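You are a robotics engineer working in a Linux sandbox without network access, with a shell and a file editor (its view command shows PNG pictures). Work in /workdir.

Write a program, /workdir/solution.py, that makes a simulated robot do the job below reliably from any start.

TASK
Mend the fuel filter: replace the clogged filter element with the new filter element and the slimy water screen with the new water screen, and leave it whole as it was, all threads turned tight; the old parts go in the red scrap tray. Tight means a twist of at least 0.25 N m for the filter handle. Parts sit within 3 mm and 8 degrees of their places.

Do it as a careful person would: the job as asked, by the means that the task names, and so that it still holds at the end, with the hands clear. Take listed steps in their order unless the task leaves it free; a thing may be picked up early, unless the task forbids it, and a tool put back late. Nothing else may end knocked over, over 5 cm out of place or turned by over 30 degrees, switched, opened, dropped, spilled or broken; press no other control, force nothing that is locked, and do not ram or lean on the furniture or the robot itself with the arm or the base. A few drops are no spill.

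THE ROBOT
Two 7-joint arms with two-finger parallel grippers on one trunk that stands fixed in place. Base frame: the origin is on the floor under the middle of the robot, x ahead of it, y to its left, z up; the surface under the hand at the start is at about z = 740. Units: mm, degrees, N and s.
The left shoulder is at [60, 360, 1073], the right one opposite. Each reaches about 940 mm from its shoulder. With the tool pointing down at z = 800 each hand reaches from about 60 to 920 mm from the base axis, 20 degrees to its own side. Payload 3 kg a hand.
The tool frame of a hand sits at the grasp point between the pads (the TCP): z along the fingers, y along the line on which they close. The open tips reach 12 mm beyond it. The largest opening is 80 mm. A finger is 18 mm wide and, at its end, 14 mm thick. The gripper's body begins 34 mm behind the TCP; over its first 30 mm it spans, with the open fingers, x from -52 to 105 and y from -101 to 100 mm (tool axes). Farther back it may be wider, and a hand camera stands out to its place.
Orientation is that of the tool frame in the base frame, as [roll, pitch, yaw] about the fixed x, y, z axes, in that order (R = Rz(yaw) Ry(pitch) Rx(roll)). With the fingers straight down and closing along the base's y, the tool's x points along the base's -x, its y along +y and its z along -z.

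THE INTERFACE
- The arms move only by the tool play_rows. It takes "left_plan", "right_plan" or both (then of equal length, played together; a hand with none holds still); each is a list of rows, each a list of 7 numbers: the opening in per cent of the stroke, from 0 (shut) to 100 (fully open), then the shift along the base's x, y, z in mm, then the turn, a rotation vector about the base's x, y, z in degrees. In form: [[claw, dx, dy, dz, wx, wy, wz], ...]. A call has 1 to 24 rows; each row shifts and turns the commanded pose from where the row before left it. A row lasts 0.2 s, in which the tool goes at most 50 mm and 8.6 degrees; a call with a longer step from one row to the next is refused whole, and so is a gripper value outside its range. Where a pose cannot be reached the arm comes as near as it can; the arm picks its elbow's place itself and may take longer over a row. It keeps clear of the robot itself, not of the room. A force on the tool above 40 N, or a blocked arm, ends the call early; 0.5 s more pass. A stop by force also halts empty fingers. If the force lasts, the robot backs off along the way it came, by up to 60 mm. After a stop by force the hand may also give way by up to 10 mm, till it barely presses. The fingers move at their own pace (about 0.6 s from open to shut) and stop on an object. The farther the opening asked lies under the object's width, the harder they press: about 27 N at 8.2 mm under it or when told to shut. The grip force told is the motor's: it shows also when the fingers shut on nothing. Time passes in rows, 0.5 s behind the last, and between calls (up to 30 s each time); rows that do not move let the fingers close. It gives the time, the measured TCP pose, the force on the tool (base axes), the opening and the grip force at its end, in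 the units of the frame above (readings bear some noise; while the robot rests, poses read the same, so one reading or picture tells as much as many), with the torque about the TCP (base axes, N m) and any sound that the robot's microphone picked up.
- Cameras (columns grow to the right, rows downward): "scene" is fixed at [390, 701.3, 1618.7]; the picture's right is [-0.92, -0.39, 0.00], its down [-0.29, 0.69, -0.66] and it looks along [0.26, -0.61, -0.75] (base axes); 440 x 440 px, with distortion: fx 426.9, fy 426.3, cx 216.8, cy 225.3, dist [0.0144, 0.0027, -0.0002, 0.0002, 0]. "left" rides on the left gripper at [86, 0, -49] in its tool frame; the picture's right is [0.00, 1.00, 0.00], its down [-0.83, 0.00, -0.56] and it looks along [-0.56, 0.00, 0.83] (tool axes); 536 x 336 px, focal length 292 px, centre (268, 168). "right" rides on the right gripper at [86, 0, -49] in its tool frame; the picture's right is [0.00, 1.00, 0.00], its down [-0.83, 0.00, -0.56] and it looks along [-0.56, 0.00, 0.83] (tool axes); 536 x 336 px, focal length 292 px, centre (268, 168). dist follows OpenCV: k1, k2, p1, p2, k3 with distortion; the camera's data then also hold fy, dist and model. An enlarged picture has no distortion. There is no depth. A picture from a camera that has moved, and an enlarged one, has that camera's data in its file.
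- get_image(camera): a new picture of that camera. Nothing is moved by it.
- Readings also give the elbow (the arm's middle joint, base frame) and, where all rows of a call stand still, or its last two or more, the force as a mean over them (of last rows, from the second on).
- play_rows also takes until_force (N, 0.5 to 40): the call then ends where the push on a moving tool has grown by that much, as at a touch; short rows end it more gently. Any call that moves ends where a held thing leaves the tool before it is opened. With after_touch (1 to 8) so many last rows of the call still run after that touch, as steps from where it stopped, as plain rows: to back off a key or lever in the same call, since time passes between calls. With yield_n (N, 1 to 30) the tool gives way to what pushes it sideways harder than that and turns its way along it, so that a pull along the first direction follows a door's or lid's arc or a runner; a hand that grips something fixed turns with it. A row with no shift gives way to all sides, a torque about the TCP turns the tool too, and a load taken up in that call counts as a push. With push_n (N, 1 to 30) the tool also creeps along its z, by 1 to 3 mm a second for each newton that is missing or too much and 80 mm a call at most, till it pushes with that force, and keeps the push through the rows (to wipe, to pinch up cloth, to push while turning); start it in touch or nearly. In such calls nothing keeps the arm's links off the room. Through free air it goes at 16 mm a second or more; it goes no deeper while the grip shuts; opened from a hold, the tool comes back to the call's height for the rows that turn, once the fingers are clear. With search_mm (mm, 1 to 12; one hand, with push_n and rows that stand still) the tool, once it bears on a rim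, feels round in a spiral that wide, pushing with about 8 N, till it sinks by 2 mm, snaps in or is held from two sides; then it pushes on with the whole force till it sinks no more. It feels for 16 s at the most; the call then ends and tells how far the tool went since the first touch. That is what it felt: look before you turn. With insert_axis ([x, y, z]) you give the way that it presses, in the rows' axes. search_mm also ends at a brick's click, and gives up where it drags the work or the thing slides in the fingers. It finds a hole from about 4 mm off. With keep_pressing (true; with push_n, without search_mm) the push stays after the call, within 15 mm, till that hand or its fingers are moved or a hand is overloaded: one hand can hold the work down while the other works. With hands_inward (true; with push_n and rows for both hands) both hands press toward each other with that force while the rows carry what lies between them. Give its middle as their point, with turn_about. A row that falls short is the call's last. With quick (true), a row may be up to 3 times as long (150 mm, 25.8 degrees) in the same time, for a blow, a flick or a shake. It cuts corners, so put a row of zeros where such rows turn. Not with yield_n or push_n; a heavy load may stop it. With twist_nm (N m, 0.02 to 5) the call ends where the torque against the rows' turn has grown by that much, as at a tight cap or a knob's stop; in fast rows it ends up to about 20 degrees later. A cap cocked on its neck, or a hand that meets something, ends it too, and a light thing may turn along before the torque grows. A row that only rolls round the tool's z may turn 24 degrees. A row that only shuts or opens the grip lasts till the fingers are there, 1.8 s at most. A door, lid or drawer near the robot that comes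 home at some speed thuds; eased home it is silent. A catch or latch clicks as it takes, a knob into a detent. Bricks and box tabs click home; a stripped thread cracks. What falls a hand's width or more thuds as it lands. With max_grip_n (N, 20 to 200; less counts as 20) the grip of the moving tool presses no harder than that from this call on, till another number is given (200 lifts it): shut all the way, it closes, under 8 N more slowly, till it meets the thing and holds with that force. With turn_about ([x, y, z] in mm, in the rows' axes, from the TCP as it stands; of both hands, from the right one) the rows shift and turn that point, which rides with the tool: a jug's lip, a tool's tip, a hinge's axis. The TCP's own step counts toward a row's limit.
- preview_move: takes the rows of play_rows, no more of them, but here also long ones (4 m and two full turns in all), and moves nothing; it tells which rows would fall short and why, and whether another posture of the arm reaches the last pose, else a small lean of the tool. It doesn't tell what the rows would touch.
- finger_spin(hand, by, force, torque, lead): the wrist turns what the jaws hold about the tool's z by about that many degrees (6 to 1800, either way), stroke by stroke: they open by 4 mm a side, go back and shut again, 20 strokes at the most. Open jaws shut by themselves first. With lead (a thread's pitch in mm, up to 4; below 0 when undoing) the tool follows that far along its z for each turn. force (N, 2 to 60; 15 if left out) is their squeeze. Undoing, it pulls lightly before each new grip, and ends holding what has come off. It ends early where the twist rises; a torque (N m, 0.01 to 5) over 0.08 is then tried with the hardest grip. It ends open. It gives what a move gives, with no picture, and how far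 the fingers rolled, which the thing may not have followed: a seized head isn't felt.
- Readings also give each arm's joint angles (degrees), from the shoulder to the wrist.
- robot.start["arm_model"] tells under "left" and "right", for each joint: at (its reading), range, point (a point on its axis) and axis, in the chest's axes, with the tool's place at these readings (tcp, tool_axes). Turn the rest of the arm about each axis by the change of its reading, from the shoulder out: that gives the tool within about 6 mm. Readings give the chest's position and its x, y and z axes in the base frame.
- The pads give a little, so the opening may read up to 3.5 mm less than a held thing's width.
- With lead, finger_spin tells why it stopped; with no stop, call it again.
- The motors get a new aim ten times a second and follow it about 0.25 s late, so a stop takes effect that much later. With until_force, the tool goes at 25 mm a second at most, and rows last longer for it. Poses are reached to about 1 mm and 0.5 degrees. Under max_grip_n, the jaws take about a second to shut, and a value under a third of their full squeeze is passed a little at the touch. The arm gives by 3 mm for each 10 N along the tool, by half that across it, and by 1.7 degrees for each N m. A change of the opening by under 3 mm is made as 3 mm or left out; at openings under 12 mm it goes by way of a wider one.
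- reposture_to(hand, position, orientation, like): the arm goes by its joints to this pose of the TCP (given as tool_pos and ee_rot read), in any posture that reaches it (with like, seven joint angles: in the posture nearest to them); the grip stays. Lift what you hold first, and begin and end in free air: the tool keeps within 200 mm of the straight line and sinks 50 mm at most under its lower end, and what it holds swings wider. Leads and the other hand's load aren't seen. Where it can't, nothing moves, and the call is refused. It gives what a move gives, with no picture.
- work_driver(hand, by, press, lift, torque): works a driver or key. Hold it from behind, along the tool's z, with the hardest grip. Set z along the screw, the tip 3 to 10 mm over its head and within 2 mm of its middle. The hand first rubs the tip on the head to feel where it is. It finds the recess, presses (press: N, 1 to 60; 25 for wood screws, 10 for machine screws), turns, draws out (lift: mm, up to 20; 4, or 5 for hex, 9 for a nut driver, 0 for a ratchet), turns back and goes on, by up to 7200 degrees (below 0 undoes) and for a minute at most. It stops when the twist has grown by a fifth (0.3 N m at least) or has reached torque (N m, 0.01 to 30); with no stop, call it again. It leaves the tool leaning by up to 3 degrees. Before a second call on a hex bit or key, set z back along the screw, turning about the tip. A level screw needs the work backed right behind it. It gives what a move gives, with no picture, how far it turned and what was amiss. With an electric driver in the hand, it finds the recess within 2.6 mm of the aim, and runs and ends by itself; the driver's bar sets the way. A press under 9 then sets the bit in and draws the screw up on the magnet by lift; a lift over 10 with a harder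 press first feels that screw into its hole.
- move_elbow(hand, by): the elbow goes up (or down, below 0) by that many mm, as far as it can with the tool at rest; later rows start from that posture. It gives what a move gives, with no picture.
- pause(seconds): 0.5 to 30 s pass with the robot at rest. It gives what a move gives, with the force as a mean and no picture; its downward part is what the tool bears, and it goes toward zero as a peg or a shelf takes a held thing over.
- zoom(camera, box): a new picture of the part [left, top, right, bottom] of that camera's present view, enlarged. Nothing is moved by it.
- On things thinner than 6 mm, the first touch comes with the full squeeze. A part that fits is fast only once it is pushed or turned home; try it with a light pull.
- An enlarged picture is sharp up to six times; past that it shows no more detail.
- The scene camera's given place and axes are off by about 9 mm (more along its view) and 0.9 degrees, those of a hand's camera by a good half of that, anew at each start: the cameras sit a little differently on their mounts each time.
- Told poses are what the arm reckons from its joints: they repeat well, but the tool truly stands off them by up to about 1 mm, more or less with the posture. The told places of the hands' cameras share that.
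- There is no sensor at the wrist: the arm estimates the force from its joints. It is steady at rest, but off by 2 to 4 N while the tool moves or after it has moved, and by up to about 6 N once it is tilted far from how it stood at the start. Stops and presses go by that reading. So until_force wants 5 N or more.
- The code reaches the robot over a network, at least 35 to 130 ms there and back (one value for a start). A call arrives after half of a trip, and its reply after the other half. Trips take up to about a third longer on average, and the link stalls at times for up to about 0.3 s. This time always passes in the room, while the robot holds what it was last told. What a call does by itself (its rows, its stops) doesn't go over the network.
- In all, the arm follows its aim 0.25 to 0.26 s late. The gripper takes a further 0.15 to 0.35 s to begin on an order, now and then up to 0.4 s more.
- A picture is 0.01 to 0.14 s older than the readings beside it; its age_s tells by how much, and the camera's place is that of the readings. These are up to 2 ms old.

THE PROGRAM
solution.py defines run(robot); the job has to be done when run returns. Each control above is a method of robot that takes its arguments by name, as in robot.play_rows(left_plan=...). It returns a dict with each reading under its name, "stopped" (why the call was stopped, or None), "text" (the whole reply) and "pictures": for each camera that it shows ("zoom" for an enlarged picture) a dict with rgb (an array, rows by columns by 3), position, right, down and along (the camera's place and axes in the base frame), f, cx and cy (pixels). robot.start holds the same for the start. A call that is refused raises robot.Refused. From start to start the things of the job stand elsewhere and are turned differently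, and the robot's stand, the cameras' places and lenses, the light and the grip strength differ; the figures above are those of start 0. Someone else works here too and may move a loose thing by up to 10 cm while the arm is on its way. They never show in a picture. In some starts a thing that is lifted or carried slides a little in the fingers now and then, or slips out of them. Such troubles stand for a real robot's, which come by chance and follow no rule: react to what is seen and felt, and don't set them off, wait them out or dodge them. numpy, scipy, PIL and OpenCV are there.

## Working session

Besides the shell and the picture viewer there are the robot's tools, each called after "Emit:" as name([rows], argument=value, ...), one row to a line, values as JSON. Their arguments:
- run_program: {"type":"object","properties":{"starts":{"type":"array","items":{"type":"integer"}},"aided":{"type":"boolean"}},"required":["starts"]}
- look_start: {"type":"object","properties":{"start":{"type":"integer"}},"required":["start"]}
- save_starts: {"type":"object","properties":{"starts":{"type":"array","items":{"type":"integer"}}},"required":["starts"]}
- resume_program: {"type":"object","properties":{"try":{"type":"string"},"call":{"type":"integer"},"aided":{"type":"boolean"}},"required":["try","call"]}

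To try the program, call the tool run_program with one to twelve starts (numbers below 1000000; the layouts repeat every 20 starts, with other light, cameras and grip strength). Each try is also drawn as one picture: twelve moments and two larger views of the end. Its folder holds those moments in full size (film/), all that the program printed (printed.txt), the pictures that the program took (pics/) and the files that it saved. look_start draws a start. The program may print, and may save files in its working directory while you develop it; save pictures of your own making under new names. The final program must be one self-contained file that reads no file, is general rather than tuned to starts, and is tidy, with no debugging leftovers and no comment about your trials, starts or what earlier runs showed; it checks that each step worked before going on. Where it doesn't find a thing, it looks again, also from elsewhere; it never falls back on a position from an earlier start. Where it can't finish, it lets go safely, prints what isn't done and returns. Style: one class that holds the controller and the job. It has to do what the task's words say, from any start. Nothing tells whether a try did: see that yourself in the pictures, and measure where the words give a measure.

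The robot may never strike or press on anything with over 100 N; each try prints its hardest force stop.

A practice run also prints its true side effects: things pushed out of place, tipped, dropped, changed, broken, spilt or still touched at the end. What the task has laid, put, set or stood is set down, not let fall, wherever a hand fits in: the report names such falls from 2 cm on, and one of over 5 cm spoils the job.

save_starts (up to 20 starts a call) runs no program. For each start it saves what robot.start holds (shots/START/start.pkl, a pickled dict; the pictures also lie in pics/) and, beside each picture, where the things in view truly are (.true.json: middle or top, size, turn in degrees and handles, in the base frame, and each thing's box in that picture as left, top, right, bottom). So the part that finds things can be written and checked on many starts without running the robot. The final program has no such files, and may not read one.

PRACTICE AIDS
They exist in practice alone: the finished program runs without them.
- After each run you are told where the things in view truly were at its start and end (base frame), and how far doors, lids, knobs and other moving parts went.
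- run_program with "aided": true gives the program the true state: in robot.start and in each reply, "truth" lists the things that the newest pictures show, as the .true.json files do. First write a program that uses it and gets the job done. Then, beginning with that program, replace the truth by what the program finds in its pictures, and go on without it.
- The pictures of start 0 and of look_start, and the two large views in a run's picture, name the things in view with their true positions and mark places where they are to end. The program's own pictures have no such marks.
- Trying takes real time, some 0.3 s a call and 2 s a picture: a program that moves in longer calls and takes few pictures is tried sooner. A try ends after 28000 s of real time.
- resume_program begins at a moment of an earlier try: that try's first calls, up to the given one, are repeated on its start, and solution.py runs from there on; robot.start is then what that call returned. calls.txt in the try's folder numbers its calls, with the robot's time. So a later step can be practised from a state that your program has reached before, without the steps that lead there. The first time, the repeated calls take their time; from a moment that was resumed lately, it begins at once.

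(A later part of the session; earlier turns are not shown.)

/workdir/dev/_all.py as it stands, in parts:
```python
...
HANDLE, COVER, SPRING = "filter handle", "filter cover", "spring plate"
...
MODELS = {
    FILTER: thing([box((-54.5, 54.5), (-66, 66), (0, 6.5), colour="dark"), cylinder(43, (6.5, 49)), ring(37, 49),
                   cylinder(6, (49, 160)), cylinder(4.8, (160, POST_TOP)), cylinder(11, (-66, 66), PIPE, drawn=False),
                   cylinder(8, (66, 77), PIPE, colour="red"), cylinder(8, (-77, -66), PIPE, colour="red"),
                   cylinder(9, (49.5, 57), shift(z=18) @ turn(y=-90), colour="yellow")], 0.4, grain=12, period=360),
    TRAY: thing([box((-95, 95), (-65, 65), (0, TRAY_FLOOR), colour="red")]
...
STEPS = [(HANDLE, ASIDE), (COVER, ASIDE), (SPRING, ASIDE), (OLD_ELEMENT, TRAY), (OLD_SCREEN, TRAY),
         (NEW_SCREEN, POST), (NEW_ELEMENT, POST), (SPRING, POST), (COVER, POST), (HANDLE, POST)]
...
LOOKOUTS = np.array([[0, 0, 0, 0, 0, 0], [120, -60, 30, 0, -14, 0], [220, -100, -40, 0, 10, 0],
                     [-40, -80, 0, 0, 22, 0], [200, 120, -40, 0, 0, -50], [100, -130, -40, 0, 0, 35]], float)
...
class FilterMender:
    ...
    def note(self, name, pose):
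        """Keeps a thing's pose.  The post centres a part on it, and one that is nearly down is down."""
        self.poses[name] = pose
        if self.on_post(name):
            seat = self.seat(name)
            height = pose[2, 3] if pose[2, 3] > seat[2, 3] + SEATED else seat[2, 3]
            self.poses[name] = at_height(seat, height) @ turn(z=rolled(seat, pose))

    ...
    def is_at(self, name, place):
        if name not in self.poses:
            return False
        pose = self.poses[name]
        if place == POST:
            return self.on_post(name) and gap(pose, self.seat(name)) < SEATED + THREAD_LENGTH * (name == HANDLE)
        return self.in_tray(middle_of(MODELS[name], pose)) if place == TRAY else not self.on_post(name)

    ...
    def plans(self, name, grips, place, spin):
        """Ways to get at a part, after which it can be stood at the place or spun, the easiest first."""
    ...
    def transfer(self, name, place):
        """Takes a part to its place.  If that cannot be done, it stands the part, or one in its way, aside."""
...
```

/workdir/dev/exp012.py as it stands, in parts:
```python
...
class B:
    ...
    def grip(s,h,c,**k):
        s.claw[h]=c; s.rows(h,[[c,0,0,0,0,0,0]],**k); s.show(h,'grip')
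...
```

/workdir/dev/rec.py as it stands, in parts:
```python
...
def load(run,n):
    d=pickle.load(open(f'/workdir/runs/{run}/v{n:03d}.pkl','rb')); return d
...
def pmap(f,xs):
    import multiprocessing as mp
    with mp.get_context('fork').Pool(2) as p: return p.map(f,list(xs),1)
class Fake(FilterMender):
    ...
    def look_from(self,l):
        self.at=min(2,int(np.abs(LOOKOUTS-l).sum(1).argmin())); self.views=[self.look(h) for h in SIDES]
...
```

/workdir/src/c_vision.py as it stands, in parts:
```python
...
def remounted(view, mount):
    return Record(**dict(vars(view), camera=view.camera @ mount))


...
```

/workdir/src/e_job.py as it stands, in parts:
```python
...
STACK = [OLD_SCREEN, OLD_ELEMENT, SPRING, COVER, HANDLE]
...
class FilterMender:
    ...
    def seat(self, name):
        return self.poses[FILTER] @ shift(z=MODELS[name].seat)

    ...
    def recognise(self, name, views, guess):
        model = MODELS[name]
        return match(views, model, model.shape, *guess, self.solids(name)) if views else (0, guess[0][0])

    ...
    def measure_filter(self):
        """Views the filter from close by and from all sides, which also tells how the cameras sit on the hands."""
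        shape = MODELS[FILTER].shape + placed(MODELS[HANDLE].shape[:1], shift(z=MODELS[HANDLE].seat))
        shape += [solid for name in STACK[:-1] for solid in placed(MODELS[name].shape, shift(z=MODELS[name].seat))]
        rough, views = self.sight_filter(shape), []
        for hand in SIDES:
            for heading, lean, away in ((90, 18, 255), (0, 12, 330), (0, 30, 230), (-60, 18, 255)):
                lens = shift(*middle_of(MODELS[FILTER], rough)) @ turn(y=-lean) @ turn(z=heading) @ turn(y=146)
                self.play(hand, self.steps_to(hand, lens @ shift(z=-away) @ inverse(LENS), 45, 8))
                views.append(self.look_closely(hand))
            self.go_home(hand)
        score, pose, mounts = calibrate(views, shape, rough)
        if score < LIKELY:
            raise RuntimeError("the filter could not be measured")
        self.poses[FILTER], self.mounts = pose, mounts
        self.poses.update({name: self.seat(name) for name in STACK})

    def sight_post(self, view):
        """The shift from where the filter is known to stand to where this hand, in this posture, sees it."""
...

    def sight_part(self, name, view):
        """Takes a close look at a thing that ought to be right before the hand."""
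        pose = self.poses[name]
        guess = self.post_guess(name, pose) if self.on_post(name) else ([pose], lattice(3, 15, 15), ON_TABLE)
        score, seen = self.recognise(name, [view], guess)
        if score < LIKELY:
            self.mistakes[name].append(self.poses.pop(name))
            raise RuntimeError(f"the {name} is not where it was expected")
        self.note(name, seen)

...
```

```bash
cd /workdir && sed -n 401,900p src/e_job.py; cat dev/log.py dev/build.py dev/rec.py
```

```text
        solids = self.obstacles(held.hand, held.name, 8)
        for end in sorted(ends, key=lambda e: e.cost + turning_cost(start, e.way[-1])):
            if way := route(start, stand_off(end.way[-1]) if place == POST else end.way[-1], cloud, solids):
                yield Record(route=way, down=end.way[::-1], whole=way + end.way[::-1] + [backed(end.way[0])])

    def plans(self, name, grips, place, spin):
        """Ways to get at a part, after which it can be stood at the place or spun, the easiest first."""
        options = []
        for hand, (rank, grip) in itertools.product(SIDES, enumerate(grips)):
            held = Record(hand=hand, name=name, grip=grip, pose=inverse(grasp_pose(grip, grip.azimuths[0])))
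            takes = self.take_offs(hand, name, grip, spin)
            ends = self.set_downs(held, place) if takes and not spin else []
            for take in takes if ends or spin else ():
                later = min((end.cost + turning_cost(take.way[-1], end.way[-1]) for end in ends), default=0)
                options.append((take.cost + later + 20 * rank, held, take, ends))
        for _, held, take, ends in sorted(options, key=lambda option: option[0]):
            arm, solids, first = self.arms[held.hand], self.obstacles(held.hand, None), take.way[0]
            approach = route(high_up(held.hand, first), backed(first), hand_cloud(80), self.obstacles(held.hand, None, 8))
            if approach is None:
                continue
            joints, strain = follow(arm, [first] + approach[::-1], take.joints, solids)
            onward = [[]] if spin else (carry.whole for carry in self.carries(held, take.way[-1], ends, place))
            for rest in itertools.islice(onward, 6):
                total = strain + follow(arm, take.way + rest, take.joints, solids)[1]
                if np.isfinite(total).any():
                    yield Record(held=held, joints=joints[total.argmin()], approach=approach, way=take.way, rest=rest)
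                    break

    def choose(self, name, grips, place, spin=0):
        """Puts an arm into the posture for a plan that the robot's own preview bears out."""
        for plan in itertools.islice(self.plans(name, grips, place, spin), 8):
            hand = plan.held.hand
            self.go_home(next(side for side in SIDES if side != hand))
            whole = plan.approach + plan.way + plan.rest
            if self.reposture(hand, whole[0], plan.joints) and self.reaches(hand, whole):
                return plan
        return None

    # ---------------------------------------------------------------------------------------- handling

    def close_in(self, plan):
        """Brings the open fingers round a part; returns the plan's way, set right by a close look."""
        hand, name = plan.held.hand, plan.held.name
        model, expected = MODELS[name], self.poses[name]
        self.openings[hand] = opening_for(plan.held.grip)
        self.move(hand, *plan.approach)
        view = self.look(hand)
        self.sight_part(name, view)
        change = nearest_alike(model, self.poses[name], expected) @ inverse(expected)
        if self.on_post(name):
            change = self.sight_post(view) @ change
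        way = [change @ pose for pose in plan.way]
        if np.abs(difference(plan.way[0], way[0])).max() > 10:
            raise RuntimeError(f"the {name} has moved")
        self.settle(hand, way[0] @ shift(z=-45))
        if self.feel(hand, way[0], 9, 4) > 3:
            raise RuntimeError(f"the fingers met something on their way to the {name}")
        return way

    def pick_up(self, plan):
        hand, name = plan.held.hand, plan.held.name
        way = self.close_in(plan)
        self.pinch(hand, name, plan.held.grip)
        self.held = plan.held
        del self.poses[name]
        self.move(hand, *way[1:])

    def slide_on(self, way):
        """Threads the held part onto the post and takes it down; where it catches, it feels for the hole."""
        hand, name = self.held.hand, self.held.name
        self.settle(hand, way[0])
        *legs, last = way[1:]
        last = shift(z=THREAD_LENGTH * (name == HANDLE)) @ last
        offset = np.eye(4)
        for leg, (start, goal) in enumerate(itertools.pairwise([way[0], *legs, last])):
            if gap(start, goal) < 1:
                self.move(hand, offset @ goal)
                continue
            for _ in range(3):
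                self.feel(hand, shift(z=-3) @ offset @ goal, 7, 2.5)
                if self.tool(hand)[2, 3] < goal[2, 3] + SEATED:
                    break
                self.play(hand, np.zeros((3, 6)), push_n=8, search_mm=7, insert_axis=[0, 0, -1])
                offset = shift(*difference(goal, self.tool(hand))[:2])
            if self.tool(hand)[2, 3] > goal[2, 3] + SEATED:
                self.move(hand, *(offset @ pose for pose in way[leg::-1]))
                raise RuntimeError(f"the {name} does not go down the post")

    def lower(self, way):
        """Lowers the held part until it touches the table or the tray."""
        hand, (above, down) = self.held.hand, way
        self.move(hand, above)
        self.feel(hand, shift(z=-8) @ down, 7, 2.5)
        if self.tool(hand)[2, 3] > down[2, 3] + 6:
            self.move(hand, above)
            raise RuntimeError(f"something is in the way of the {self.held.name}")

    def release(self, pose):
        """Lets go of a part that stands at the pose, draws back and looks whether it has stayed there."""
        held, self.held = self.held, None
        self.note(held.name, pose)
        self.set_jaws(held.hand, opening_for(held.grip))
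        self.move(held.hand, backed(self.tool(held.hand)))
        self.sight_part(held.name, self.look(held.hand))

    def deliver(self, place):
        """Carries the held part to a place and stands it there.  If things shift on the way, it plans anew."""
        held = self.held
        self.sight_held(self.look(held.hand))
        for _ in range(ATTEMPTS):
            carries = self.carries(held, self.tool(held.hand), self.set_downs(held, place), place)
            carry = next((c for c in itertools.islice(carries, 40) if self.reaches(held.hand, c.whole)), None)
            if carry is None:
                raise RuntimeError(f"the {held.name} cannot be taken to the {place} as it is held")
            planned = held.pose
            self.move(held.hand, *carry.route)
            view = self.look(held.hand)
            if self.sight_held(view) and (place != TRAY or self.tray_stays(view)):
                break
        way = [pose @ planned @ inverse(held.pose) for pose in carry.down]
        if place == POST:
            self.slide_on([self.sight_post(view) @ pose for pose in way])
            self.release(self.seat(held.name))
        else:
            self.lower(way)
            self.release(carry.down[-1] @ planned)

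    def tray_stays(self, view):
        """Whether the tray is still where it was; if it is not, it is looked for."""
        before = self.poses[TRAY]
        self.views = [view] + [self.look(hand) for hand in SIDES if hand != view.hand]
        score, pose = self.spot_thing(TRAY)
        if score < LIKELY:
            raise RuntimeError("the tray is not to be seen")
        self.poses[TRAY] = pose
        return np.abs(difference(before, nearest_alike(MODELS[TRAY], pose, before))).max() < 5

    def let_go(self):
        """Stands a held part aside or, failing that, lowers it onto whatever lies below."""
        with contextlib.suppress(RuntimeError):
            if self.held:
                self.deliver(ASIDE)
        with contextlib.suppress(RuntimeError):
            if held := self.held:
                self.feel(held.hand, at_height(self.tool(held.hand), TABLE_HEIGHT), 8, 4)
                self.held = None
                self.set_jaws(held.hand, opening_for(held.grip))

    # ----------------------------------------------------------------------------------------- the job

    def grip_handle(self, spin):
        """Brings a hand round the handle, in a posture that leaves its wrist room to spin."""
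        self.survey(HANDLE)
        plan = self.choose(HANDLE, MODELS[HANDLE].usual, None, spin)
        if plan is None:
            raise RuntimeError("neither hand can turn the handle")
        return plan.held, self.close_in(plan)[0]

    def unscrew(self):
        """Undoes the handle half a turn at a time until it follows a light pull, and stands it aside."""
        held, start = self.grip_handle(180)
        hand = held.hand
        for _ in range(STROKES):
            self.pinch(hand, HANDLE, held.grip)
            if not self.spin(hand, 180, True):
                raise RuntimeError("the handle does not turn")
            start, turned = shift(z=PITCH / 2) @ start, self.tool(hand)
            if self.feel(hand, shift(z=12) @ turned, 8, 3) < 3 and not self.state["stopped"]:
                self.held, self.screwed = held, False
                del self.poses[HANDLE]
                self.move(hand, shift(z=25) @ turned)
                return self.deliver(ASIDE)
            self.move(hand, turned)
            self.set_jaws(hand, 80)
            self.spin(hand, -180, False)
            self.settle(hand, start)
        raise RuntimeError("the handle does not come off")

    def twist(self, hand):
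        return self.state[f"{hand}_torque"][2]

    def tighten(self):
        """Runs the handle down its thread and turns it on in small steps until it holds a firm twist."""
        held, start = self.grip_handle(-200)
        hand, lowest = held.hand, self.seat(HANDLE)[2, 3] + held.grip.level
        for _ in range(STROKES):
            self.pinch(hand, HANDLE, held.grip)
            while (left := 180 - rolled(start, self.tool(hand))) > 3:
                if self.spin(hand, -left, True, twist_nm=0.5):
                    break
                for _ in range(10):
                    if rolled(start, self.tool(hand)) > 195:
                        break
                    self.spin(hand, -3, False)
                    if self.twist(hand) >= TIGHT:
                        return self.check_shut(hand)
            start = start @ turn(z=rolled(start, self.tool(hand)) - 180)
            start = at_height(start, max(lowest, start[2, 3] - PITCH / 2))
            self.set_jaws(hand, 80)
            self.spin(hand, 180, False)
            self.settle(hand, start)
        raise RuntimeError("the handle does not get tight")

    def check_shut(self, hand):
        """Lets go of the tight handle and looks whether it has come right down."""
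        self.set_jaws(hand, 50)
        self.move(hand, backed(self.tool(hand)))
        self.sight_part(HANDLE, self.look(hand))
        if gap(self.poses[HANDLE], self.seat(HANDLE)) > SEATED:
            raise RuntimeError("the handle is tight but not down")
        self.screwed = True

    def transfer(self, name, place):
        """Takes a part to its place.  If that cannot be done, it stands the part, or one in its way, aside."""
        model = MODELS[name]
        near = sorted((other for other in self.poses if other != name and MODELS[other].seat and not self.on_post(other)),
                      key=lambda other: gap(self.poses[other], self.seat(name) if self.on_post(name) else self.poses[name]))
        choices = [(name, model.usual, place)]
        if not self.on_post(name):
            choices += [(name, [grip for grip in model.spare if abs(grip.lean) < 90], TRAY)] * (place == TRAY)
            choices.append((name, model.usual + model.spare, ASIDE))
        choices += [(other, MODELS[other].usual + MODELS[other].spare, ASIDE) for other in near[:2]]
        for part, grips, goal in choices:
            if plan := self.choose(part, grips, goal):
                self.pick_up(plan)
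                return self.deliver(goal)
        raise RuntimeError(f"neither hand can take the {name}")

    def advance(self, name, place):
        self.survey(name)
        if not self.is_at(name, place):
            self.transfer(name, place)

    def insist(self, step, done):
        """Repeats a step, and tidies up after each mishap, until it is done."""
        mishap = None
        for _ in range(ATTEMPTS):
            if done():
                return
            try:
                step()
            except RuntimeError as error:
                mishap = error
                print(f"Trying again: {error}")
                self.let_go()
            for hand in SIDES:
                self.go_home(hand)
        if not done():
            raise mishap or RuntimeError("a step keeps failing")

    def take_stock(self):
        if FILTER not in self.poses:
            self.measure_filter()
        if LEAFLET not in self.poses:
            self.find(LEAFLET, LOOKOUTS[1:])
        for name in (TRAY, NEW_SCREEN, NEW_ELEMENT):
            if name not in self.poses and not self.find(name):
                raise RuntimeError(f"the {name} is nowhere to be seen")

    def mend(self):
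        """Does the whole job, or says what is left of it."""
        steps = [("find the things", self.take_stock, lambda: NEW_ELEMENT in self.poses),
                 ("undo the handle", self.unscrew, lambda: not self.screwed)]
        steps += [(f"take the {name} to the {place}", functools.partial(self.advance, name, place),
                   functools.partial(self.is_at, name, place)) for name, place in STEPS]
        steps.append(("tighten the handle", self.tighten, lambda: self.screwed))
        for index, (_, step, done) in enumerate(steps):
            try:
                self.insist(step, done)
            except RuntimeError as error:
                self.let_go()
                print(f"Giving up: {error}. Not done:", "; ".join(text for text, _, _ in steps[index:]))
                return
        print("The filter is mended and tight, and the old parts are in the scrap tray.")


def run(robot):
    FilterMender(robot).mend()
import pickle, time, traceback
np.set_printoptions(precision=1, suppress=True, linewidth=200)
LOG = open('log.txt', 'w')
def say(*a):
    print(*a, file=LOG, flush=True)
_match = match
def match(views, model, *a):
    r = _match(views, model, *a)
    LAST.append(r[0])
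    return r
LAST = []
class Logged(FilterMender):
    n = 0; truth = {}; calls = 0
    def call(self, control, **k):
        r = super().call(control, **k)
        self.calls += 1
        for t in r.get('truth') or []:
            self.truth[t['name'].replace('red ', '')] = dict(t, t=r.get('t'))
        if control in ('get_image', 'zoom'):
            self.n += 1
            st = {a: b for a, b in self.state.items() if a not in ('pictures', 'arm_model', 'text')}
            pickle.dump(dict(pic=list(r['pictures'].values())[0], hand=k['camera'], box=k.get('box'), truth=dict(self.truth), state=st, tones=self.tones,
                             mounts=self.mounts, poses=dict(self.poses), held=self.held and vars(self.held) | dict(grip=vars(self.held.grip))), open(f'v{self.n:03d}.pkl', 'wb'))
        if control == 'play_rows':
            h = 'left' if 'left_plan' in k else 'right'
            if r.get('stopped') or 'push_n' in k or 'sound' in r['text'].lower():
                say(f"   [{self.calls}] t={r['t']:.0f} {h} z={r[h+'_tool_pos']} F={r[h+'_ft_force']} Tz={r[h+'_torque'][2]} w={r[h+'_gripper_width']}", {a: b for a, b in k.items() if 'plan' not in a}, (r.get('stopped') or '')[:70],
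                    [l[:100] for l in r['text'].splitlines() if 'sound' in l.lower()] or '')
        if control == 'preview_move' and 'fall short' in r['text']:
            say('   preview:', r['text'][:200])
        return r
    def err(self, name, pose):
        t = self.truth.get(name)
        if t is None or pose is None: return None
        m = MODELS[name]
        if name == TRAY: return apply(pose, np.array([[0, 0, 4.]]))[0] - t['top']
        c = pose[:3, :3] @ [0, 0, t['size'][2] / 2] + pose[:3, 3] if not t.get('tilt') or t['tilt'] < 20 else middle_of(m, pose)
        return np.r_[c - t['centre'], tilt_of(pose) - (t.get('tilt') or 0)]
    def recognise(self, name, views, guess):
        s, p = super().recognise(name, views, guess)
        say(f'  rec v{self.n} {name} n={len(views)} s={s:.2f} at', middle_of(MODELS[name], p), 'err', self.err(name, p))
        return s, p
    def measure_filter(self):
        LAST.clear()
        super().measure_filter()
        say('filter', self.poses[FILTER][:3, 3], 'err', self.err(OLD_ELEMENT, self.seat(OLD_ELEMENT)), 'scores', np.round(np.array(LAST) * 100), {h: difference(np.eye(4), m) for h, m in self.mounts.items()})
    def sight_post(self, view):
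        d = super().sight_post(view); say('  post shift', d[:2, 3]); return d
    def sight_held(self, view):
        LAST.clear(); before = self.held.pose
        r = super().sight_held(view)
        say(f'  held v{self.n} {self.held.name} ok={r} scores', np.round(np.array(LAST) * 100), 'change', difference(before, self.held.pose), 'err', self.err(self.held.name, self.tool(self.held.hand) @ self.held.pose))
        return r
    def choose(self, name, grips, place, spin=0):
        t = time.process_time(); p = super().choose(name, grips, place, spin)
        say(f"[{self.calls}] t={self.state['t']:.0f} plan {name} -> {place} cpu={time.process_time()-t:.1f}", p and (p.held.hand, p.held.grip.lean, round(np.degrees(np.arctan2(*p.way[0][1::-1, 0]))), p.joints.round().tolist(), p.rest and p.rest[-2][:3, 3]))
        return p
    def pinch(self, hand, name, grip):
        try: super().pinch(hand, name, grip)
        finally:
            if name != HANDLE or self.width(hand) > 26: say('  pinch', name, self.width(hand), self.state[hand + '_grasp_force'], self.state[hand + '_ft_force'])
    def release(self, pose):
        h = self.held.hand
        say('  release', self.held.name, self.tool(h)[:3, 3], self.state[h + '_ft_force'])
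        super().release(pose)
    def let_go(self):
        say('MISHAP', traceback.format_exc().strip().splitlines()[-1], f'[{self.calls}]')
        super().let_go()
def run(robot):
    m = Logged(robot); m.truth = {t['name'].replace('red ', ''): t for t in robot.start.get('truth') or []}
    m.mend()
    say('end t', m.state['t'], 'cpu', time.process_time(), 'calls', m.calls, 'pics', m.n)
# usage: build.py [extra dev files...]  -> solution.py
import glob,sys
src=''.join(open(f).read() for f in sorted(glob.glob('/workdir/src/*.py')))
for f in sys.argv[1:]: src+='\n\n'+open('/workdir/dev/'+f).read()
compile(src,'solution.py','exec'); open('/workdir/solution.py','w').write(src)
print(len(src.splitlines()),'lines')
exec(open('/workdir/dev/lib.py').read())
def load(run,n):
    d=pickle.load(open(f'/workdir/runs/{run}/v{n:03d}.pkl','rb')); return d
def toolof(st,h):
    T=shift(*st[h+'_tool_pos']); T[:3,:3]=Rotation.from_euler('xyz',st[h+'_ee_rot'],degrees=True).as_matrix(); return T
def viewof(d,mount=None):
    h,st=d['hand'],d['state']
    blinds=[s for side in SIDES for s in placed(fingers(st[side+'_gripper_width'])+HAND_BODY*(side!=h),toolof(st,side))]
    if d['held']: blinds+=placed(MODELS[d['held']['name']].shape,toolof(st,d['held']['hand'])@d['held']['pose'])
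    return make_view(h,toolof(st,h),d['pic'],d['tones'][h],d['mounts'][h] if mount is None else mount,blinds)
WHOLE=MODELS[FILTER].shape+[s for n in STACK[:-1] for s in placed(MODELS[n].shape,shift(z=MODELS[n].seat))]
def Fof(d): return shift(*d['truth'][OLD_SCREEN]['centre'][:2],740)
import os
def runof(s): return sorted(glob.glob(f'/workdir/runs/01[56]_start{s}'))[-1].split('/')[-1]
def allviews(run):
    return [load(run,int(f[-7:-4])) for f in sorted(glob.glob(f'/workdir/runs/{run}/v*.pkl'))]
def pmap(f,xs):
    import multiprocessing as mp
    with mp.get_context('fork').Pool(2) as p: return p.map(f,list(xs),1)
class Fake(FilterMender):
    def __init__(self,s):
        ds=allviews(runof(s)); k=[i for i,d in enumerate(ds) if FILTER in d['poses']][0]
        st=pickle.load(open(f'/workdir/shots/{s%20}/start.pkl','rb')); super().__init__(Record(start=st))
        self.poses[FILTER],self.mounts=pickle.load(open('/workdir/dev/cal.pkl','rb'))[s]
        self.poses.update({n:self.seat(n) for n in STACK}); self.truth=ds[-1]['truth']
        self.sets=[dict(zip(SIDES,ds[k+2*i:k+2*i+2])) for i in range(3)]; self.at=0; self.log=[]
    def look_from(self,l):
        self.at=min(2,int(np.abs(LOOKOUTS-l).sum(1).argmin())); self.views=[self.look(h) for h in SIDES]
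    def look(self,hand,part=None):
        d=dict(self.sets[self.at][hand])
        if part:
            p=dict(d['pic']); S=536/(part[2]-part[0])
            p['rgb']=cv2.warpAffine(p['rgb'],np.array([[S,0,(.5-part[0])*S-.5],[0,S,(.5-part[1])*S-.5]]),(536,336),flags=cv2.INTER_CUBIC)
            p.update(f=p['f']*S,cx=(p['cx']-part[0])*S,cy=(p['cy']-part[1])*S); d['pic']=p
        return viewof(d,self.mounts[hand])
    def recognise(self,name,views,guess):
        s,p=super().recognise(name,views,guess); self.log.append((name,self.at,s*ramp(max(share_seen(v,MODELS[name],p,self.solids(name)) for v in self.views),0,.85),p)); return s,p
    def true_xy(self,name):
        t=self.truth.get(name); return None if t is None else np.array((t.get('top') or t['centre'])[:2])
```

View /workdir/start0/pics/000_scene.png

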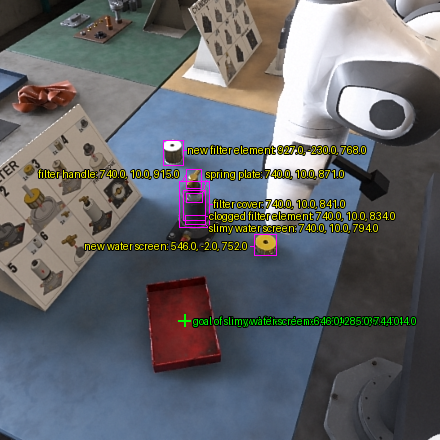

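```bash
cd /workdir && cat dev/lib.py dev/tfind.py; cat shots/0/pics/000_scene.true.json | head -120; ls runs
```

```text
import glob,pickle,json,sys,time
src=''.join(open(f).read() for f in sorted(glob.glob('/workdir/src/*.py')))
exec(compile(src,'/workdir/dev/_all.py','exec')); open('/workdir/dev/_all.py','w').write(src)
np.set_printoptions(precision=1,suppress=True,linewidth=160)
def rgb_of(view):
    L,b,g=np.moveaxis(view.image,-1,0); G=L+g/1.5*2/3; s=3*L-G
    return np.clip(np.dstack([(s+b/1.5)/2,G,(s-b/1.5)/2]),0,255).astype(np.uint8)
def draw(view,shapes,S=2,crop=None,gamma=.75,others=()):
    im=cv2.resize((255*(rgb_of(view)/255)**gamma).astype(np.uint8),None,fx=S,fy=S,interpolation=cv2.INTER_CUBIC)
    allp=[]
    for sh in shapes:
        p,px,n=seen_outline(view,sh,list(others),4); o,c=find_edges(view,px,n,2); allp.append(px)
        for q,ok in zip((px+.5)*S,(c>.3)&(abs(o)<1.2)): cv2.circle(im,(int(q[0]),int(q[1])),1,(0,255,0) if ok else (0,0,255),-1)
    if crop:
        px=np.vstack(allp)
        if len(px)==0: return np.zeros((crop,crop,3),np.uint8)
        c=(px.min(0)+px.max(0))/2*S; r=max(np.ptp(px,axis=0).max()*S/2*1.3,20)
        im=cv2.warpAffine(im,np.array([[1,0,r-c[0]],[0,1,r-c[1]]])*crop/(2*r),(crop,crop),flags=cv2.INTER_LINEAR)
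    return im
def sheet(ims,cols,out='/workdir/dev/m.png'):
    H=max(i.shape[0] for i in ims);W=max(i.shape[1] for i in ims)
    M=np.zeros((H*-(-len(ims)//cols),W*cols,3),np.uint8)
    for k,i in enumerate(ims): M[k//cols*H:k//cols*H+i.shape[0],k%cols*W:k%cols*W+i.shape[1]]=i
    cv2.imwrite(out,M)
exec(open('/workdir/dev/rec.py').read())
def one(s):
    m=Fake(s); out=f'{s} '; ims=[]
    for name in (LEAFLET,TRAY,NEW_SCREEN,NEW_ELEMENT):
        m.log=[]; t=time.time(); ok=m.find(name,LOOKOUTS[int(name==LEAFLET):3]); T=m.true_xy(name)
        out+=f'| {name[-7:]} {time.time()-t:.0f}s '+' '.join(f"{at}:{100*sc:.0f}"+('' if T is None else '*' if np.linalg.norm(middle_of(MODELS[name],p)[:2]-T)<(25 if name==LEAFLET else 6) else 'x') for _,at,sc,p in m.log[:7])+' '
    m.look_from(LOOKOUTS[1])
    return out,cv2.resize(draw(m.views[0],[placed(MODELS[n].shape,p) for n,p in m.poses.items() if n in (LEAFLET,TRAY)],1),None,fx=.75,fy=.75,interpolation=cv2.INTER_AREA),m.poses
res=pmap(one,range(20,40))
for r in res: print(r[0])
sheet([r[1] for r in res],4); pickle.dump({s:r[2] for s,r in zip(range(20,40),res)},open('dev/poses.pkl','wb'))
{"time_s": 0.0, "things": [{"name": "new water screen", "centre": [546.0, -2.0, 752.0], "size": [54.0, 54.0, 24.0], "yaw": 167.0, "tilt": 0, "foot_top_z": [740.0, 764.0], "box": [254, 234, 276, 255]}, {"name": "new filter element", "centre": [927.0, -230.0, 768.0], "size": [56.0, 56.0, 56.0], "yaw": 175.0, "tilt": 0, "foot_top_z": [740.0, 796.0], "box": [163, 140, 183, 165]}, {"name": "spring plate", "centre": [740.0, 10.0, 871.0], "size": [40.0, 40.0, 18.0], "yaw": -90.0, "tilt": 0, "foot_top_z": [862.0, 880.0], "box": [186, 193, 202, 202]}, {"name": "filter cover", "centre": [740.0, 10.0, 841.0], "size": [71.0, 71.0, 119.0], "yaw": -90.0, "tilt":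 0, "foot_top_z": [782.0, 901.0], "box": [179, 181, 209, 227]}, {"name": "filter handle", "centre": [740.0, 10.0, 915.0], "size": [60.0, 22.0, 28.0], "yaw": -90.0, "tilt": 0, "foot_top_z": [901.0, 929.0], "box": [186, 169, 201, 188]}, {"name": "clogged filter element", "centre": [740.0, 10.0, 834.0], "size": [56.0, 56.0, 56.0], "yaw": -90.0, "tilt": 0, "foot_top_z": [806.0, 862.0], "box": [183, 190, 205, 220]}, {"name": "slimy water screen", "centre": [740.0, 10.0, 794.0], "size": [54.0, 54.0, 24.0], "yaw": -90.0, "tilt": 0, "foot_top_z": [782.0, 806.0], "box": [185, 215, 205, 224]}, {"name": "red scrap tray", "top": [646.0, 285.0, 744.0], "size": [190.0, 130.0], "yaw": -57.0}]}002_start1
003_start5
004_start5
005_start5
006_start25
007_start5
008_start5
009_start5
010_start12
010_start25
010_start4
010_start5
010_start6
010_start7
011_start7
012_start7
013_start2
013_start3
013_start8
013_start9
014_start0
014_start3
015_start20
015_start21
015_start22
015_start23
015_start24
015_start25
015_start26
015_start27
015_start28
015_start29
015_start30
015_start31
016_start31
016_start32
016_start33
016_start34
016_start35
016_start36
016_start37
016_start38
016_start39
017_start28
```

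```bash
cd /workdir && cat > dev/tplan.py <<'EOF'
exec(open('/workdir/dev/rec.py').read())
P=pickle.load(open('dev/poses.pkl','rb'))
def desc(p): return f"{p.held.hand[0]}{p.held.grip.lean}/{round(np.degrees(np.arctan2(*p.way[0][1::-1,0])))}"
def one(s):
    m=Fake(s); m.poses=dict(P[s]); m.look_from(LOOKOUTS[0]); out=f'{s} '
    def do(name,grips,place,spin=0):
        nonlocal out
        t=time.time(); p=next(m.plans(name,grips,place,spin),None)
        out+=f"| {name.split()[-1][:3]}>{str(place)[:4]} {desc(p) if p else 'NONE'} {time.time()-t:.0f}s "
        if p and not spin:
            del m.poses[name]; m.note(name,p.rest[-2]@p.held.pose)
        return p
    do(HANDLE,MODELS[HANDLE].usual,None,180)
    for name,place in STEPS:
        for k in range(4):
            if m.is_at(name,place): break
            m.choose=lambda n,g,pl: do(n,g,pl); m.pick_up=lambda p:None; m.deliver=lambda g:None
            try: m.transfer(name,place)
            except RuntimeError as e: out+=f' !!{e}'; return out
    do(HANDLE,MODELS[HANDLE].usual,None,-200)
    return out
for r in pmap(one,[int(a) for a in sys.argv[1:]] or range(20,40)): print(r)
EOF
export OMP_NUM_THREADS=1 OPENBLAS_NUM_THREADS=1; time python dev/tplan.py 20 25
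```

```text
20 | han>None l0/0 0s | han>tabl l0/0 2s | cov>tabl r0/165 8s | pla>tabl r0/165 8s | ele>scra l50/-90 3s | scr>scra l25/0 1s | scr>post l50/-64 1s | ele>post r50/0 1s | pla>post r0/165 1s | cov>post r0/165 36s | han>post l0/0 0s | han>None l0/-180 0s 
25 | han>None l0/0 0s | han>tabl l0/0 1s | cov>tabl r0/0 4s | pla>tabl r0/-90 7s | ele>scra l50/60 3s | scr>scra l25/-120 1s | scr>post r50/-32 1s | ele>post l50/11 1s | pla>post r0/-90 2s | cov>post r0/0 1s | han>post l0/0 0s | han>None l0/180 0s 
real	1m1.385s
user	1m22.157s
sys	0m0.258s
```

```bash
cd /workdir && python dev/build.py log.py
```

```text
1502 lines
```

Emit:
run_program(starts=[20,25], aided=true)

```text
start 20: the program crashed; ended at 340 s after 203 calls; force stops 0; side effects: fs element old is still touched; picture: runs/018_start20/film.png
truly, at the start (base frame, mm): new water screen middle [546.0, -2.0, 752.0], turned 167.0 degrees; new filter element middle [927.0, -230.0, 768.0], turned 175.0 degrees; spring plate middle [740.0, 10.0, 871.0], turned -90.0 degrees; filter cover middle [740.0, 10.0, 841.0], turned -90.0 degrees; filter handle middle [740.0, 10.0, 915.0], turned -90.0 degrees; clogged filter element middle [740.0, 10.0, 834.0], turned -90.0 degrees; slimy water screen middle [740.0, 10.0, 794.0], turned -90.0 degrees; red scrap tray top [646.0, 285.0, 744.0], turned -57.0 degrees
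truly, at the end (base frame, mm): new water screen middle [546.0, -2.0, 752.0], turned 167.0 degrees; new filter element middle [927.0, -230.0, 768.0], turned 175.0 degrees; spring plate middle [461.0, -292.0, 749.0], turned -90.0 degrees; filter cover middle [440.0, -130.0, 799.0], turned -91.0 degrees; filter handle middle [460.0, 118.0, 754.0], turned 90.0 degrees; clogged filter element middle [674.0, 239.0, 821.0], turned -90.0 degrees; slimy water screen middle [740.0, 10.0, 794.0], turned -90.0 degrees; red scrap tray top [646.0, 285.0, 744.0], turned -57.0 degrees; scrap tray middle [646.0, 285.0, 757.0], turned -57.0 degrees; leaflet middle [1036.0, 164.0, 873.0], turned -92.0 degrees
Trying again: the filter handle has moved
Traceback (most recent call last):
  File "solution.py", line 1501, in run
    m.mend()
    ~~~~~~^^
  File "solution.py", line 1419, in mend
    self.insist(step, done)
    ~~~~~~~~~~~^^^^^^^^^^^^
  File "solution.py", line 1391, in insist
    step()
    ~~~~^^
  File "solution.py", line 1382, in advance
    self.transfer(name, place)
    ~~~~~~~~~~~~~^^^^^^^^^^^^^
  File "solution.py", line 1376, in transfer
    return self.deliver(goal)
           ~~~~~~~~~~~~^^^^^^
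  File "solution.py", line 1268, in deliver
    if self.sight_held(view) and (place != TRAY or self.tray_stays(view)):
                                                   ~~~~~~~~~~~~~~~^^^^^^
  File "solution.py", line 1282, in tray_stays
    score, pose = self.spot_thing(TRAY)
                  ~~~~~~~~~~~~~~~^^^^^^
  File "solution.py", line 980, in spot_thing
    score, pose = self.recognise(name, self.enlarged(name, guess[0][0]), guess)
                  ~~~~~~~~~~~~~~^^^^^^^^^^^^^^^^^^^^^^^^^^^^^^^^^^^^^^^^^^^^^^^
  File "solution.py", line 1471, in recognise
    say(f'  rec v{self.n} {name} n={len(views)} s={s:.2f} at', middle_of(MODELS[name], p), 'err', self.err(name, p))
                                                                                                  ~~~~~~~~^^^^^^^^^
  File "solution.py", line 1466, in err
    if name == TRAY: return apply(pose, np.array([[0, 0, 4.]]))[0] - t['top']
                                                                     ~^^^^^^^
KeyError: 'top'

start 25: the program crashed; ended at 78 s after 42 calls; force stops 0; side effects: none; picture: runs/018_start25/film.png
truly, at the start (base frame, mm): new water screen middle [703.0, -311.0, 752.0], turned -159.0 degrees; new filter element middle [659.0, -102.0, 768.0], turned 130.0 degrees; spring plate middle [640.0, 10.0, 871.0], turned -90.0 degrees; filter cover middle [640.0, 10.0, 841.0], turned -90.0 degrees; filter handle middle [640.0, 10.0, 915.0], turned -90.0 degrees; clogged filter element middle [640.0, 10.0, 834.0], turned -90.0 degrees; slimy water screen middle [640.0, 10.0, 794.0], turned -90.0 degrees; red scrap tray top [591.0, 292.0, 744.0], turned -77.0 degrees; scrap tray middle [591.0, 292.0, 757.0], turned -77.0 degrees
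truly, at the end (base frame, mm): new water screen middle [703.0, -311.0, 752.0], turned -159.0 degrees; new filter element middle [659.0, -102.0, 768.0], turned 130.0 degrees; spring plate middle [640.0, 10.0, 871.0], turned -90.0 degrees; filter cover middle [640.0, 10.0, 841.0], turned -90.0 degrees; filter handle middle [640.0, 10.0, 915.0], turned -90.0 degrees; clogged filter element middle [640.0, 10.0, 834.0], turned -90.0 degrees; slimy water screen middle [640.0, 10.0, 794.0], turned -90.0 degrees; red scrap tray top [591.0, 292.0, 744.0], turned -77.0 degrees; scrap tray middle [591.0, 292.0, 757.0], turned -77.0 degrees
Traceback (most recent call last):
  File "solution.py", line 1501, in run
    m.mend()
    ~~~~~~^^
  File "solution.py", line 1419, in mend
    self.insist(step, done)
    ~~~~~~~~~~~^^^^^^^^^^^^
  File "solution.py", line 1391, in insist
    step()
    ~~~~^^
  File "solution.py", line 1407, in take_stock
    if name not in self.poses and not self.find(name):
                                      ~~~~~~~~~^^^^^^
  File "solution.py", line 993, in find
    score, pose = max((score, pose), self.spot_thing(name), key=score_of)
                                     ~~~~~~~~~~~~~~~^^^^^^
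  File "solution.py", line 980, in spot_thing
    score, pose = self.recognise(name, self.enlarged(name, guess[0][0]), guess)
                  ~~~~~~~~~~~~~~^^^^^^^^^^^^^^^^^^^^^^^^^^^^^^^^^^^^^^^^^^^^^^^
  File "solution.py", line 1471, in recognise
    say(f'  rec v{self.n} {name} n={len(views)} s={s:.2f} at', middle_of(MODELS[name], p), 'err', self.err(name, p))
                                                                                                  ~~~~~~~~^^^^^^^^^
  File "solution.py", line 1466, in err
    if name == TRAY: return apply(pose, np.array([[0, 0, 4.]]))[0] - t['top']
                                                                     ~^^^^^^^
KeyError: 'top'
```

```bash
cd /workdir && sed -i "s/if name == TRAY: return apply(pose, np.array(\[\[0, 0, 4.\]\]))\[0\] - t\['top'\]/if name == TRAY and 'top' in t: return apply(pose, np.array([[0, 0, 4.]]))[0] - t['top']/" dev/log.py && cat runs/018_start20/log.txt
```

```text
filter [741.   10.  740.1] err [1.  0.  0.1 0. ] scores [ 89. 119. 147.  86. 104.] {'left': array([ 0.6, -3.7,  4.5, -0. , -0.7,  0.1]), 'right': array([  3.2,   1.2, -10.6,  -0. ,   0.4,  -0.2])}
  rec v13 leaflet n=2 s=1.12 at [1039.6  161.8  873.8] err [ 3.6 -2.2  1.   0. ]
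  rec v16 scrap tray n=1 s=1.13 at [645.  283.8 757.6] err [-1.  -1.2  0.1]
  rec v18 new water screen n=2 s=1.07 at [546.   -4.1 752.2] err [-0.  -2.1  0.2  0. ]
  rec v20 new filter element n=2 s=1.15 at [ 926.  -233.   768.3] err [-1.  -3.   0.3  0. ]
[48] t=97 plan filter handle -> None cpu=0.1 ('left', 0, 0, [10.0, -35.0, -1.0, 140.0, -0.0, 75.0, -170.0], [])
  rec v21 filter handle n=1 s=1.14 at [740.5   9.4 913.3] err [ 0.5 -0.6 -1.7  0.1]
  post shift [ 0.4 -0.4]
MISHAP RuntimeError: the filter handle has moved [50]
[57] t=114 plan filter handle -> None cpu=0.1 ('left', 0, 90, [53.0, -44.0, -33.0, 139.0, -23.0, 80.0, -59.0], [])
  rec v24 filter handle n=1 s=0.98 at [741.2  10.  914. ] err [ 1.2 -0.  -1.   0.1]
  post shift [0.  0.5]
   [64] t=127 left z=[740.2, 11.1, 919.1] F=[-2.4, 1.1, 0.1] Tz=-0.01 w=21.7 {'until_force': 8} stopped in row 3 (left hand): the force on the tool changed by as much 
   [70] t=137 left z=[740.4, 10.9, 920.7] F=[-0.9, 0.0, 0.3] Tz=-0.13 w=21.7 {'until_force': 8} stopped in row 3 (left hand): the force on the tool changed by as much 
   [78] t=150 left z=[740.4, 11.8, 921.5] F=[-1.9, 3.2, -0.5] Tz=0.02 w=21.7 {'until_force': 8} stopped in row 3 (left hand): the force on the tool changed by as much 
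   [83] t=160 left z=[740.2, 11.3, 922.3] F=[-3.9, 2.9, 0.1] Tz=-0.01 w=21.7 {'until_force': 8} stopped in row 3 (left hand): the force on the tool changed by as much 
   [91] t=172 left z=[740.2, 10.1, 923.1] F=[0.4, -1.1, -0.3] Tz=0.1 w=21.7 {'until_force': 8} stopped in row 3 (left hand): the force on the tool changed by as much 
   [99] t=184 left z=[740.3, 11.4, 924.2] F=[-2.5, 2.7, 0.8] Tz=0.14 w=21.7 {'until_force': 8} stopped in row 3 (left hand): the force on the tool changed by as much 
   [107] t=196 left z=[740.2, 10.3, 924.6] F=[-4.1, 0.8, -0.2] Tz=-0.08 w=21.7 {'until_force': 8} stopped in row 3 (left hand): the force on the tool changed by as much 
   [115] t=208 left z=[740.2, 11.9, 925.5] F=[-1.4, 2.4, 0.0] Tz=0.07 w=21.7 {'until_force': 8} stopped in row 3 (left hand): the force on the tool changed by as much 
  held v25 filter handle ok=True scores [92. 88.] change [ 0.5  0.2 -0.5 -0.1 -0.1 -2. ] err [0.5 0.7 1.5 0.3]
  held v26 filter handle ok=True scores [70. 77.] change [-0.6 -0.   0.7 -0.   0.1 -0.5] err [-0.4  1.2  0.2  0.1]
   [130] t=231 left z=[460.7, 119.0, 758.5] F=[0.6, 0.2, 0.6] Tz=0.13 w=21.7 {'until_force': 7} stopped in row 19 (left hand): the force on the tool changed by as muc 
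  release filter handle [460.7 119.  758.5] [0.6, 0.2, 0.6]
  rec v27 filter handle n=1 s=0.93 at [460.5 116.8 754. ] err [ 0.5 -1.2  0.   0. ]
[140] t=250 plan filter cover -> table cpu=4.8 ('right', 0, 165, [19.0, -36.0, -7.0, 140.0, -4.0, 75.0, 28.0], array([ 440. , -130. ,  857.6]))
  rec v30 filter cover n=1 s=1.14 at [740.7   9.7 838.2] err [ 0.7 -0.3 -2.6  0. ]
  post shift [-0.4 -0.4]
  pinch filter cover 31.5 31.5 [-0.3, -0.4, 1.7]
  held v31 filter cover ok=True scores [49. 51.] change [-0.  -0.2  0.1  0.   0.4 -0. ] err [ 1.6 -1.2 -0.3  0.6]
  held v32 filter cover ok=True scores [50. 50.] change [ 1.2  0.1  0.   0.   0.6 -0. ] err [ 0.4 -0.1  0.6  0.6]
   [155] t=274 right z=[440.1, -130.1, 857.9] F=[0.3, 0.5, -0.9] Tz=0.01 w=31.5 {'until_force': 7} stopped in row 22 (right hand): the force on the tool changed by as mu 
  release filter cover [ 440.1 -130.1  857.9] [0.3, 0.5, -0.9]
  rec v33 filter cover n=1 s=0.59 at [ 440.4 -129.8  799.3] err [0.4 0.2 0.6 0. ]
[165] t=288 plan spring plate -> table cpu=4.2 ('right', 0, -90, [26.0, -36.0, -13.0, 140.0, -8.0, 76.0, -73.0], array([ 460. , -290. ,  760.1]))
  rec v36 spring plate n=1 s=1.46 at [741.    9.9 870.4] err [ 1.  -0.1 -0.6  0.1]
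  post shift [-0.5 -0.4]
  pinch spring plate 24.8 33.0 [-1.0, 0.2, 1.1]
  held v37 spring plate ok=True scores [120.  77.] change [-2.   0.   2.3 -0.  -2.7 -0. ] err [ 0.5  1.8 -1.6  2.7]
  held v38 spring plate ok=True scores [113. 117.] change [-1.3 -0.5  0.5 -0.   1.9  0. ] err [ 0.2  2.9 -2.9 -1. ]
   [179] t=310 right z=[460.9, -293.6, 760.2] F=[-1.4, 0.4, 0.1] Tz=0.04 w=24.8 {'until_force': 7} stopped in row 21 (right hand): the force on the tool changed by as mu 
  release spring plate [ 460.9 -293.6  760.2] [-1.4, 0.4, 0.1]
  rec v39 spring plate n=1 s=1.60 at [ 461.2 -292.6  749. ] err [ 0.2 -0.6  0.   0. ]
[189] t=324 plan clogged filter element -> scrap tray cpu=2.4 ('left', 50, -60, [-28.0, -40.0, 33.0, 138.0, 73.0, 64.0, 96.0], array([674.3, 238.5, 790.1]))
  rec v42 clogged filter element n=1 s=1.02 at [740.3  10.1 833.5] err [ 0.3  0.1 -0.5  0.2]
  post shift [-0.5  0. ]
  pinch clogged filter element 55.2 33.8 [-1.6, -3.0, 0.6]
  held v43 clogged filter element ok=True scores [ 99. 121.] change [-2.3  0.8  2.7  0.   1.3  0.1] err [-0.1 -0.4 -3.7  1.3]
  held v44 clogged filter element ok=True scores [118. 120.] change [ 1.7  0.1  1.3 -0.   1.1 -0.1] err [-0.5 -1.4 -3.1  0.1]
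```

View /workdir/runs/018_start20/film.png

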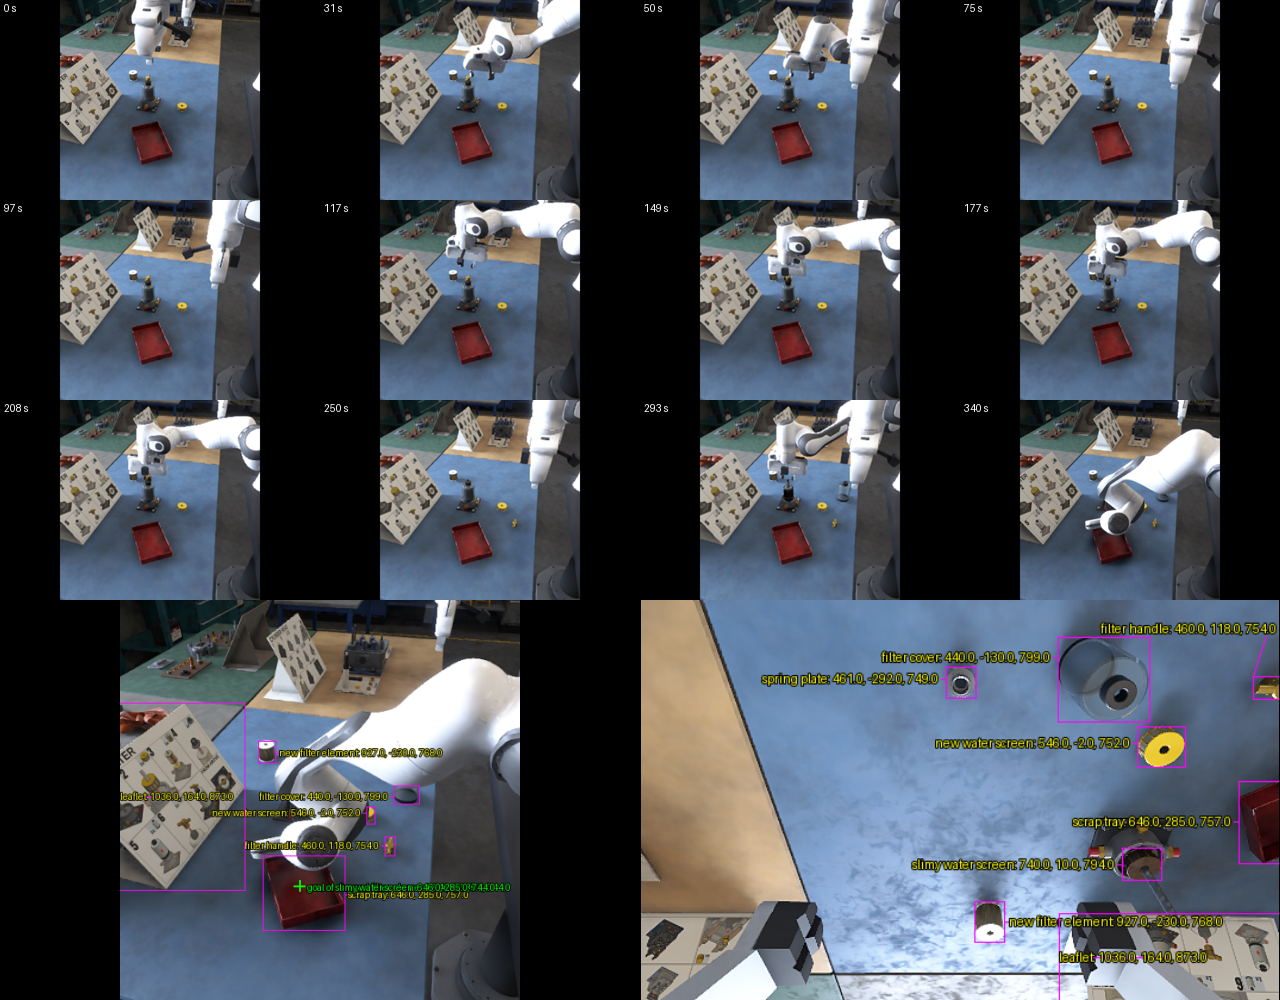

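```bash
cd /workdir && python - <<'EOF'
import re
p='src/e_job.py'; s=open(p).read()
s=s.replace('''        self.poses.update({name: self.seat(name) for name in STACK})
''','''        self.poses.update({name: self.seat(name) for name in STACK})
        self.sight_part(HANDLE, *(remounted(view, mounts[view.hand]) for view in views))
''')
s=s.replace('def sight_part(self, name, view):','def sight_part(self, name, *views):').replace('score, seen = self.recognise(name, [view], guess)','score, seen = self.recognise(name, views, guess)')
open(p,'w').write(s)
EOF
python dev/build.py log.py
```

```text
1503 lines
```

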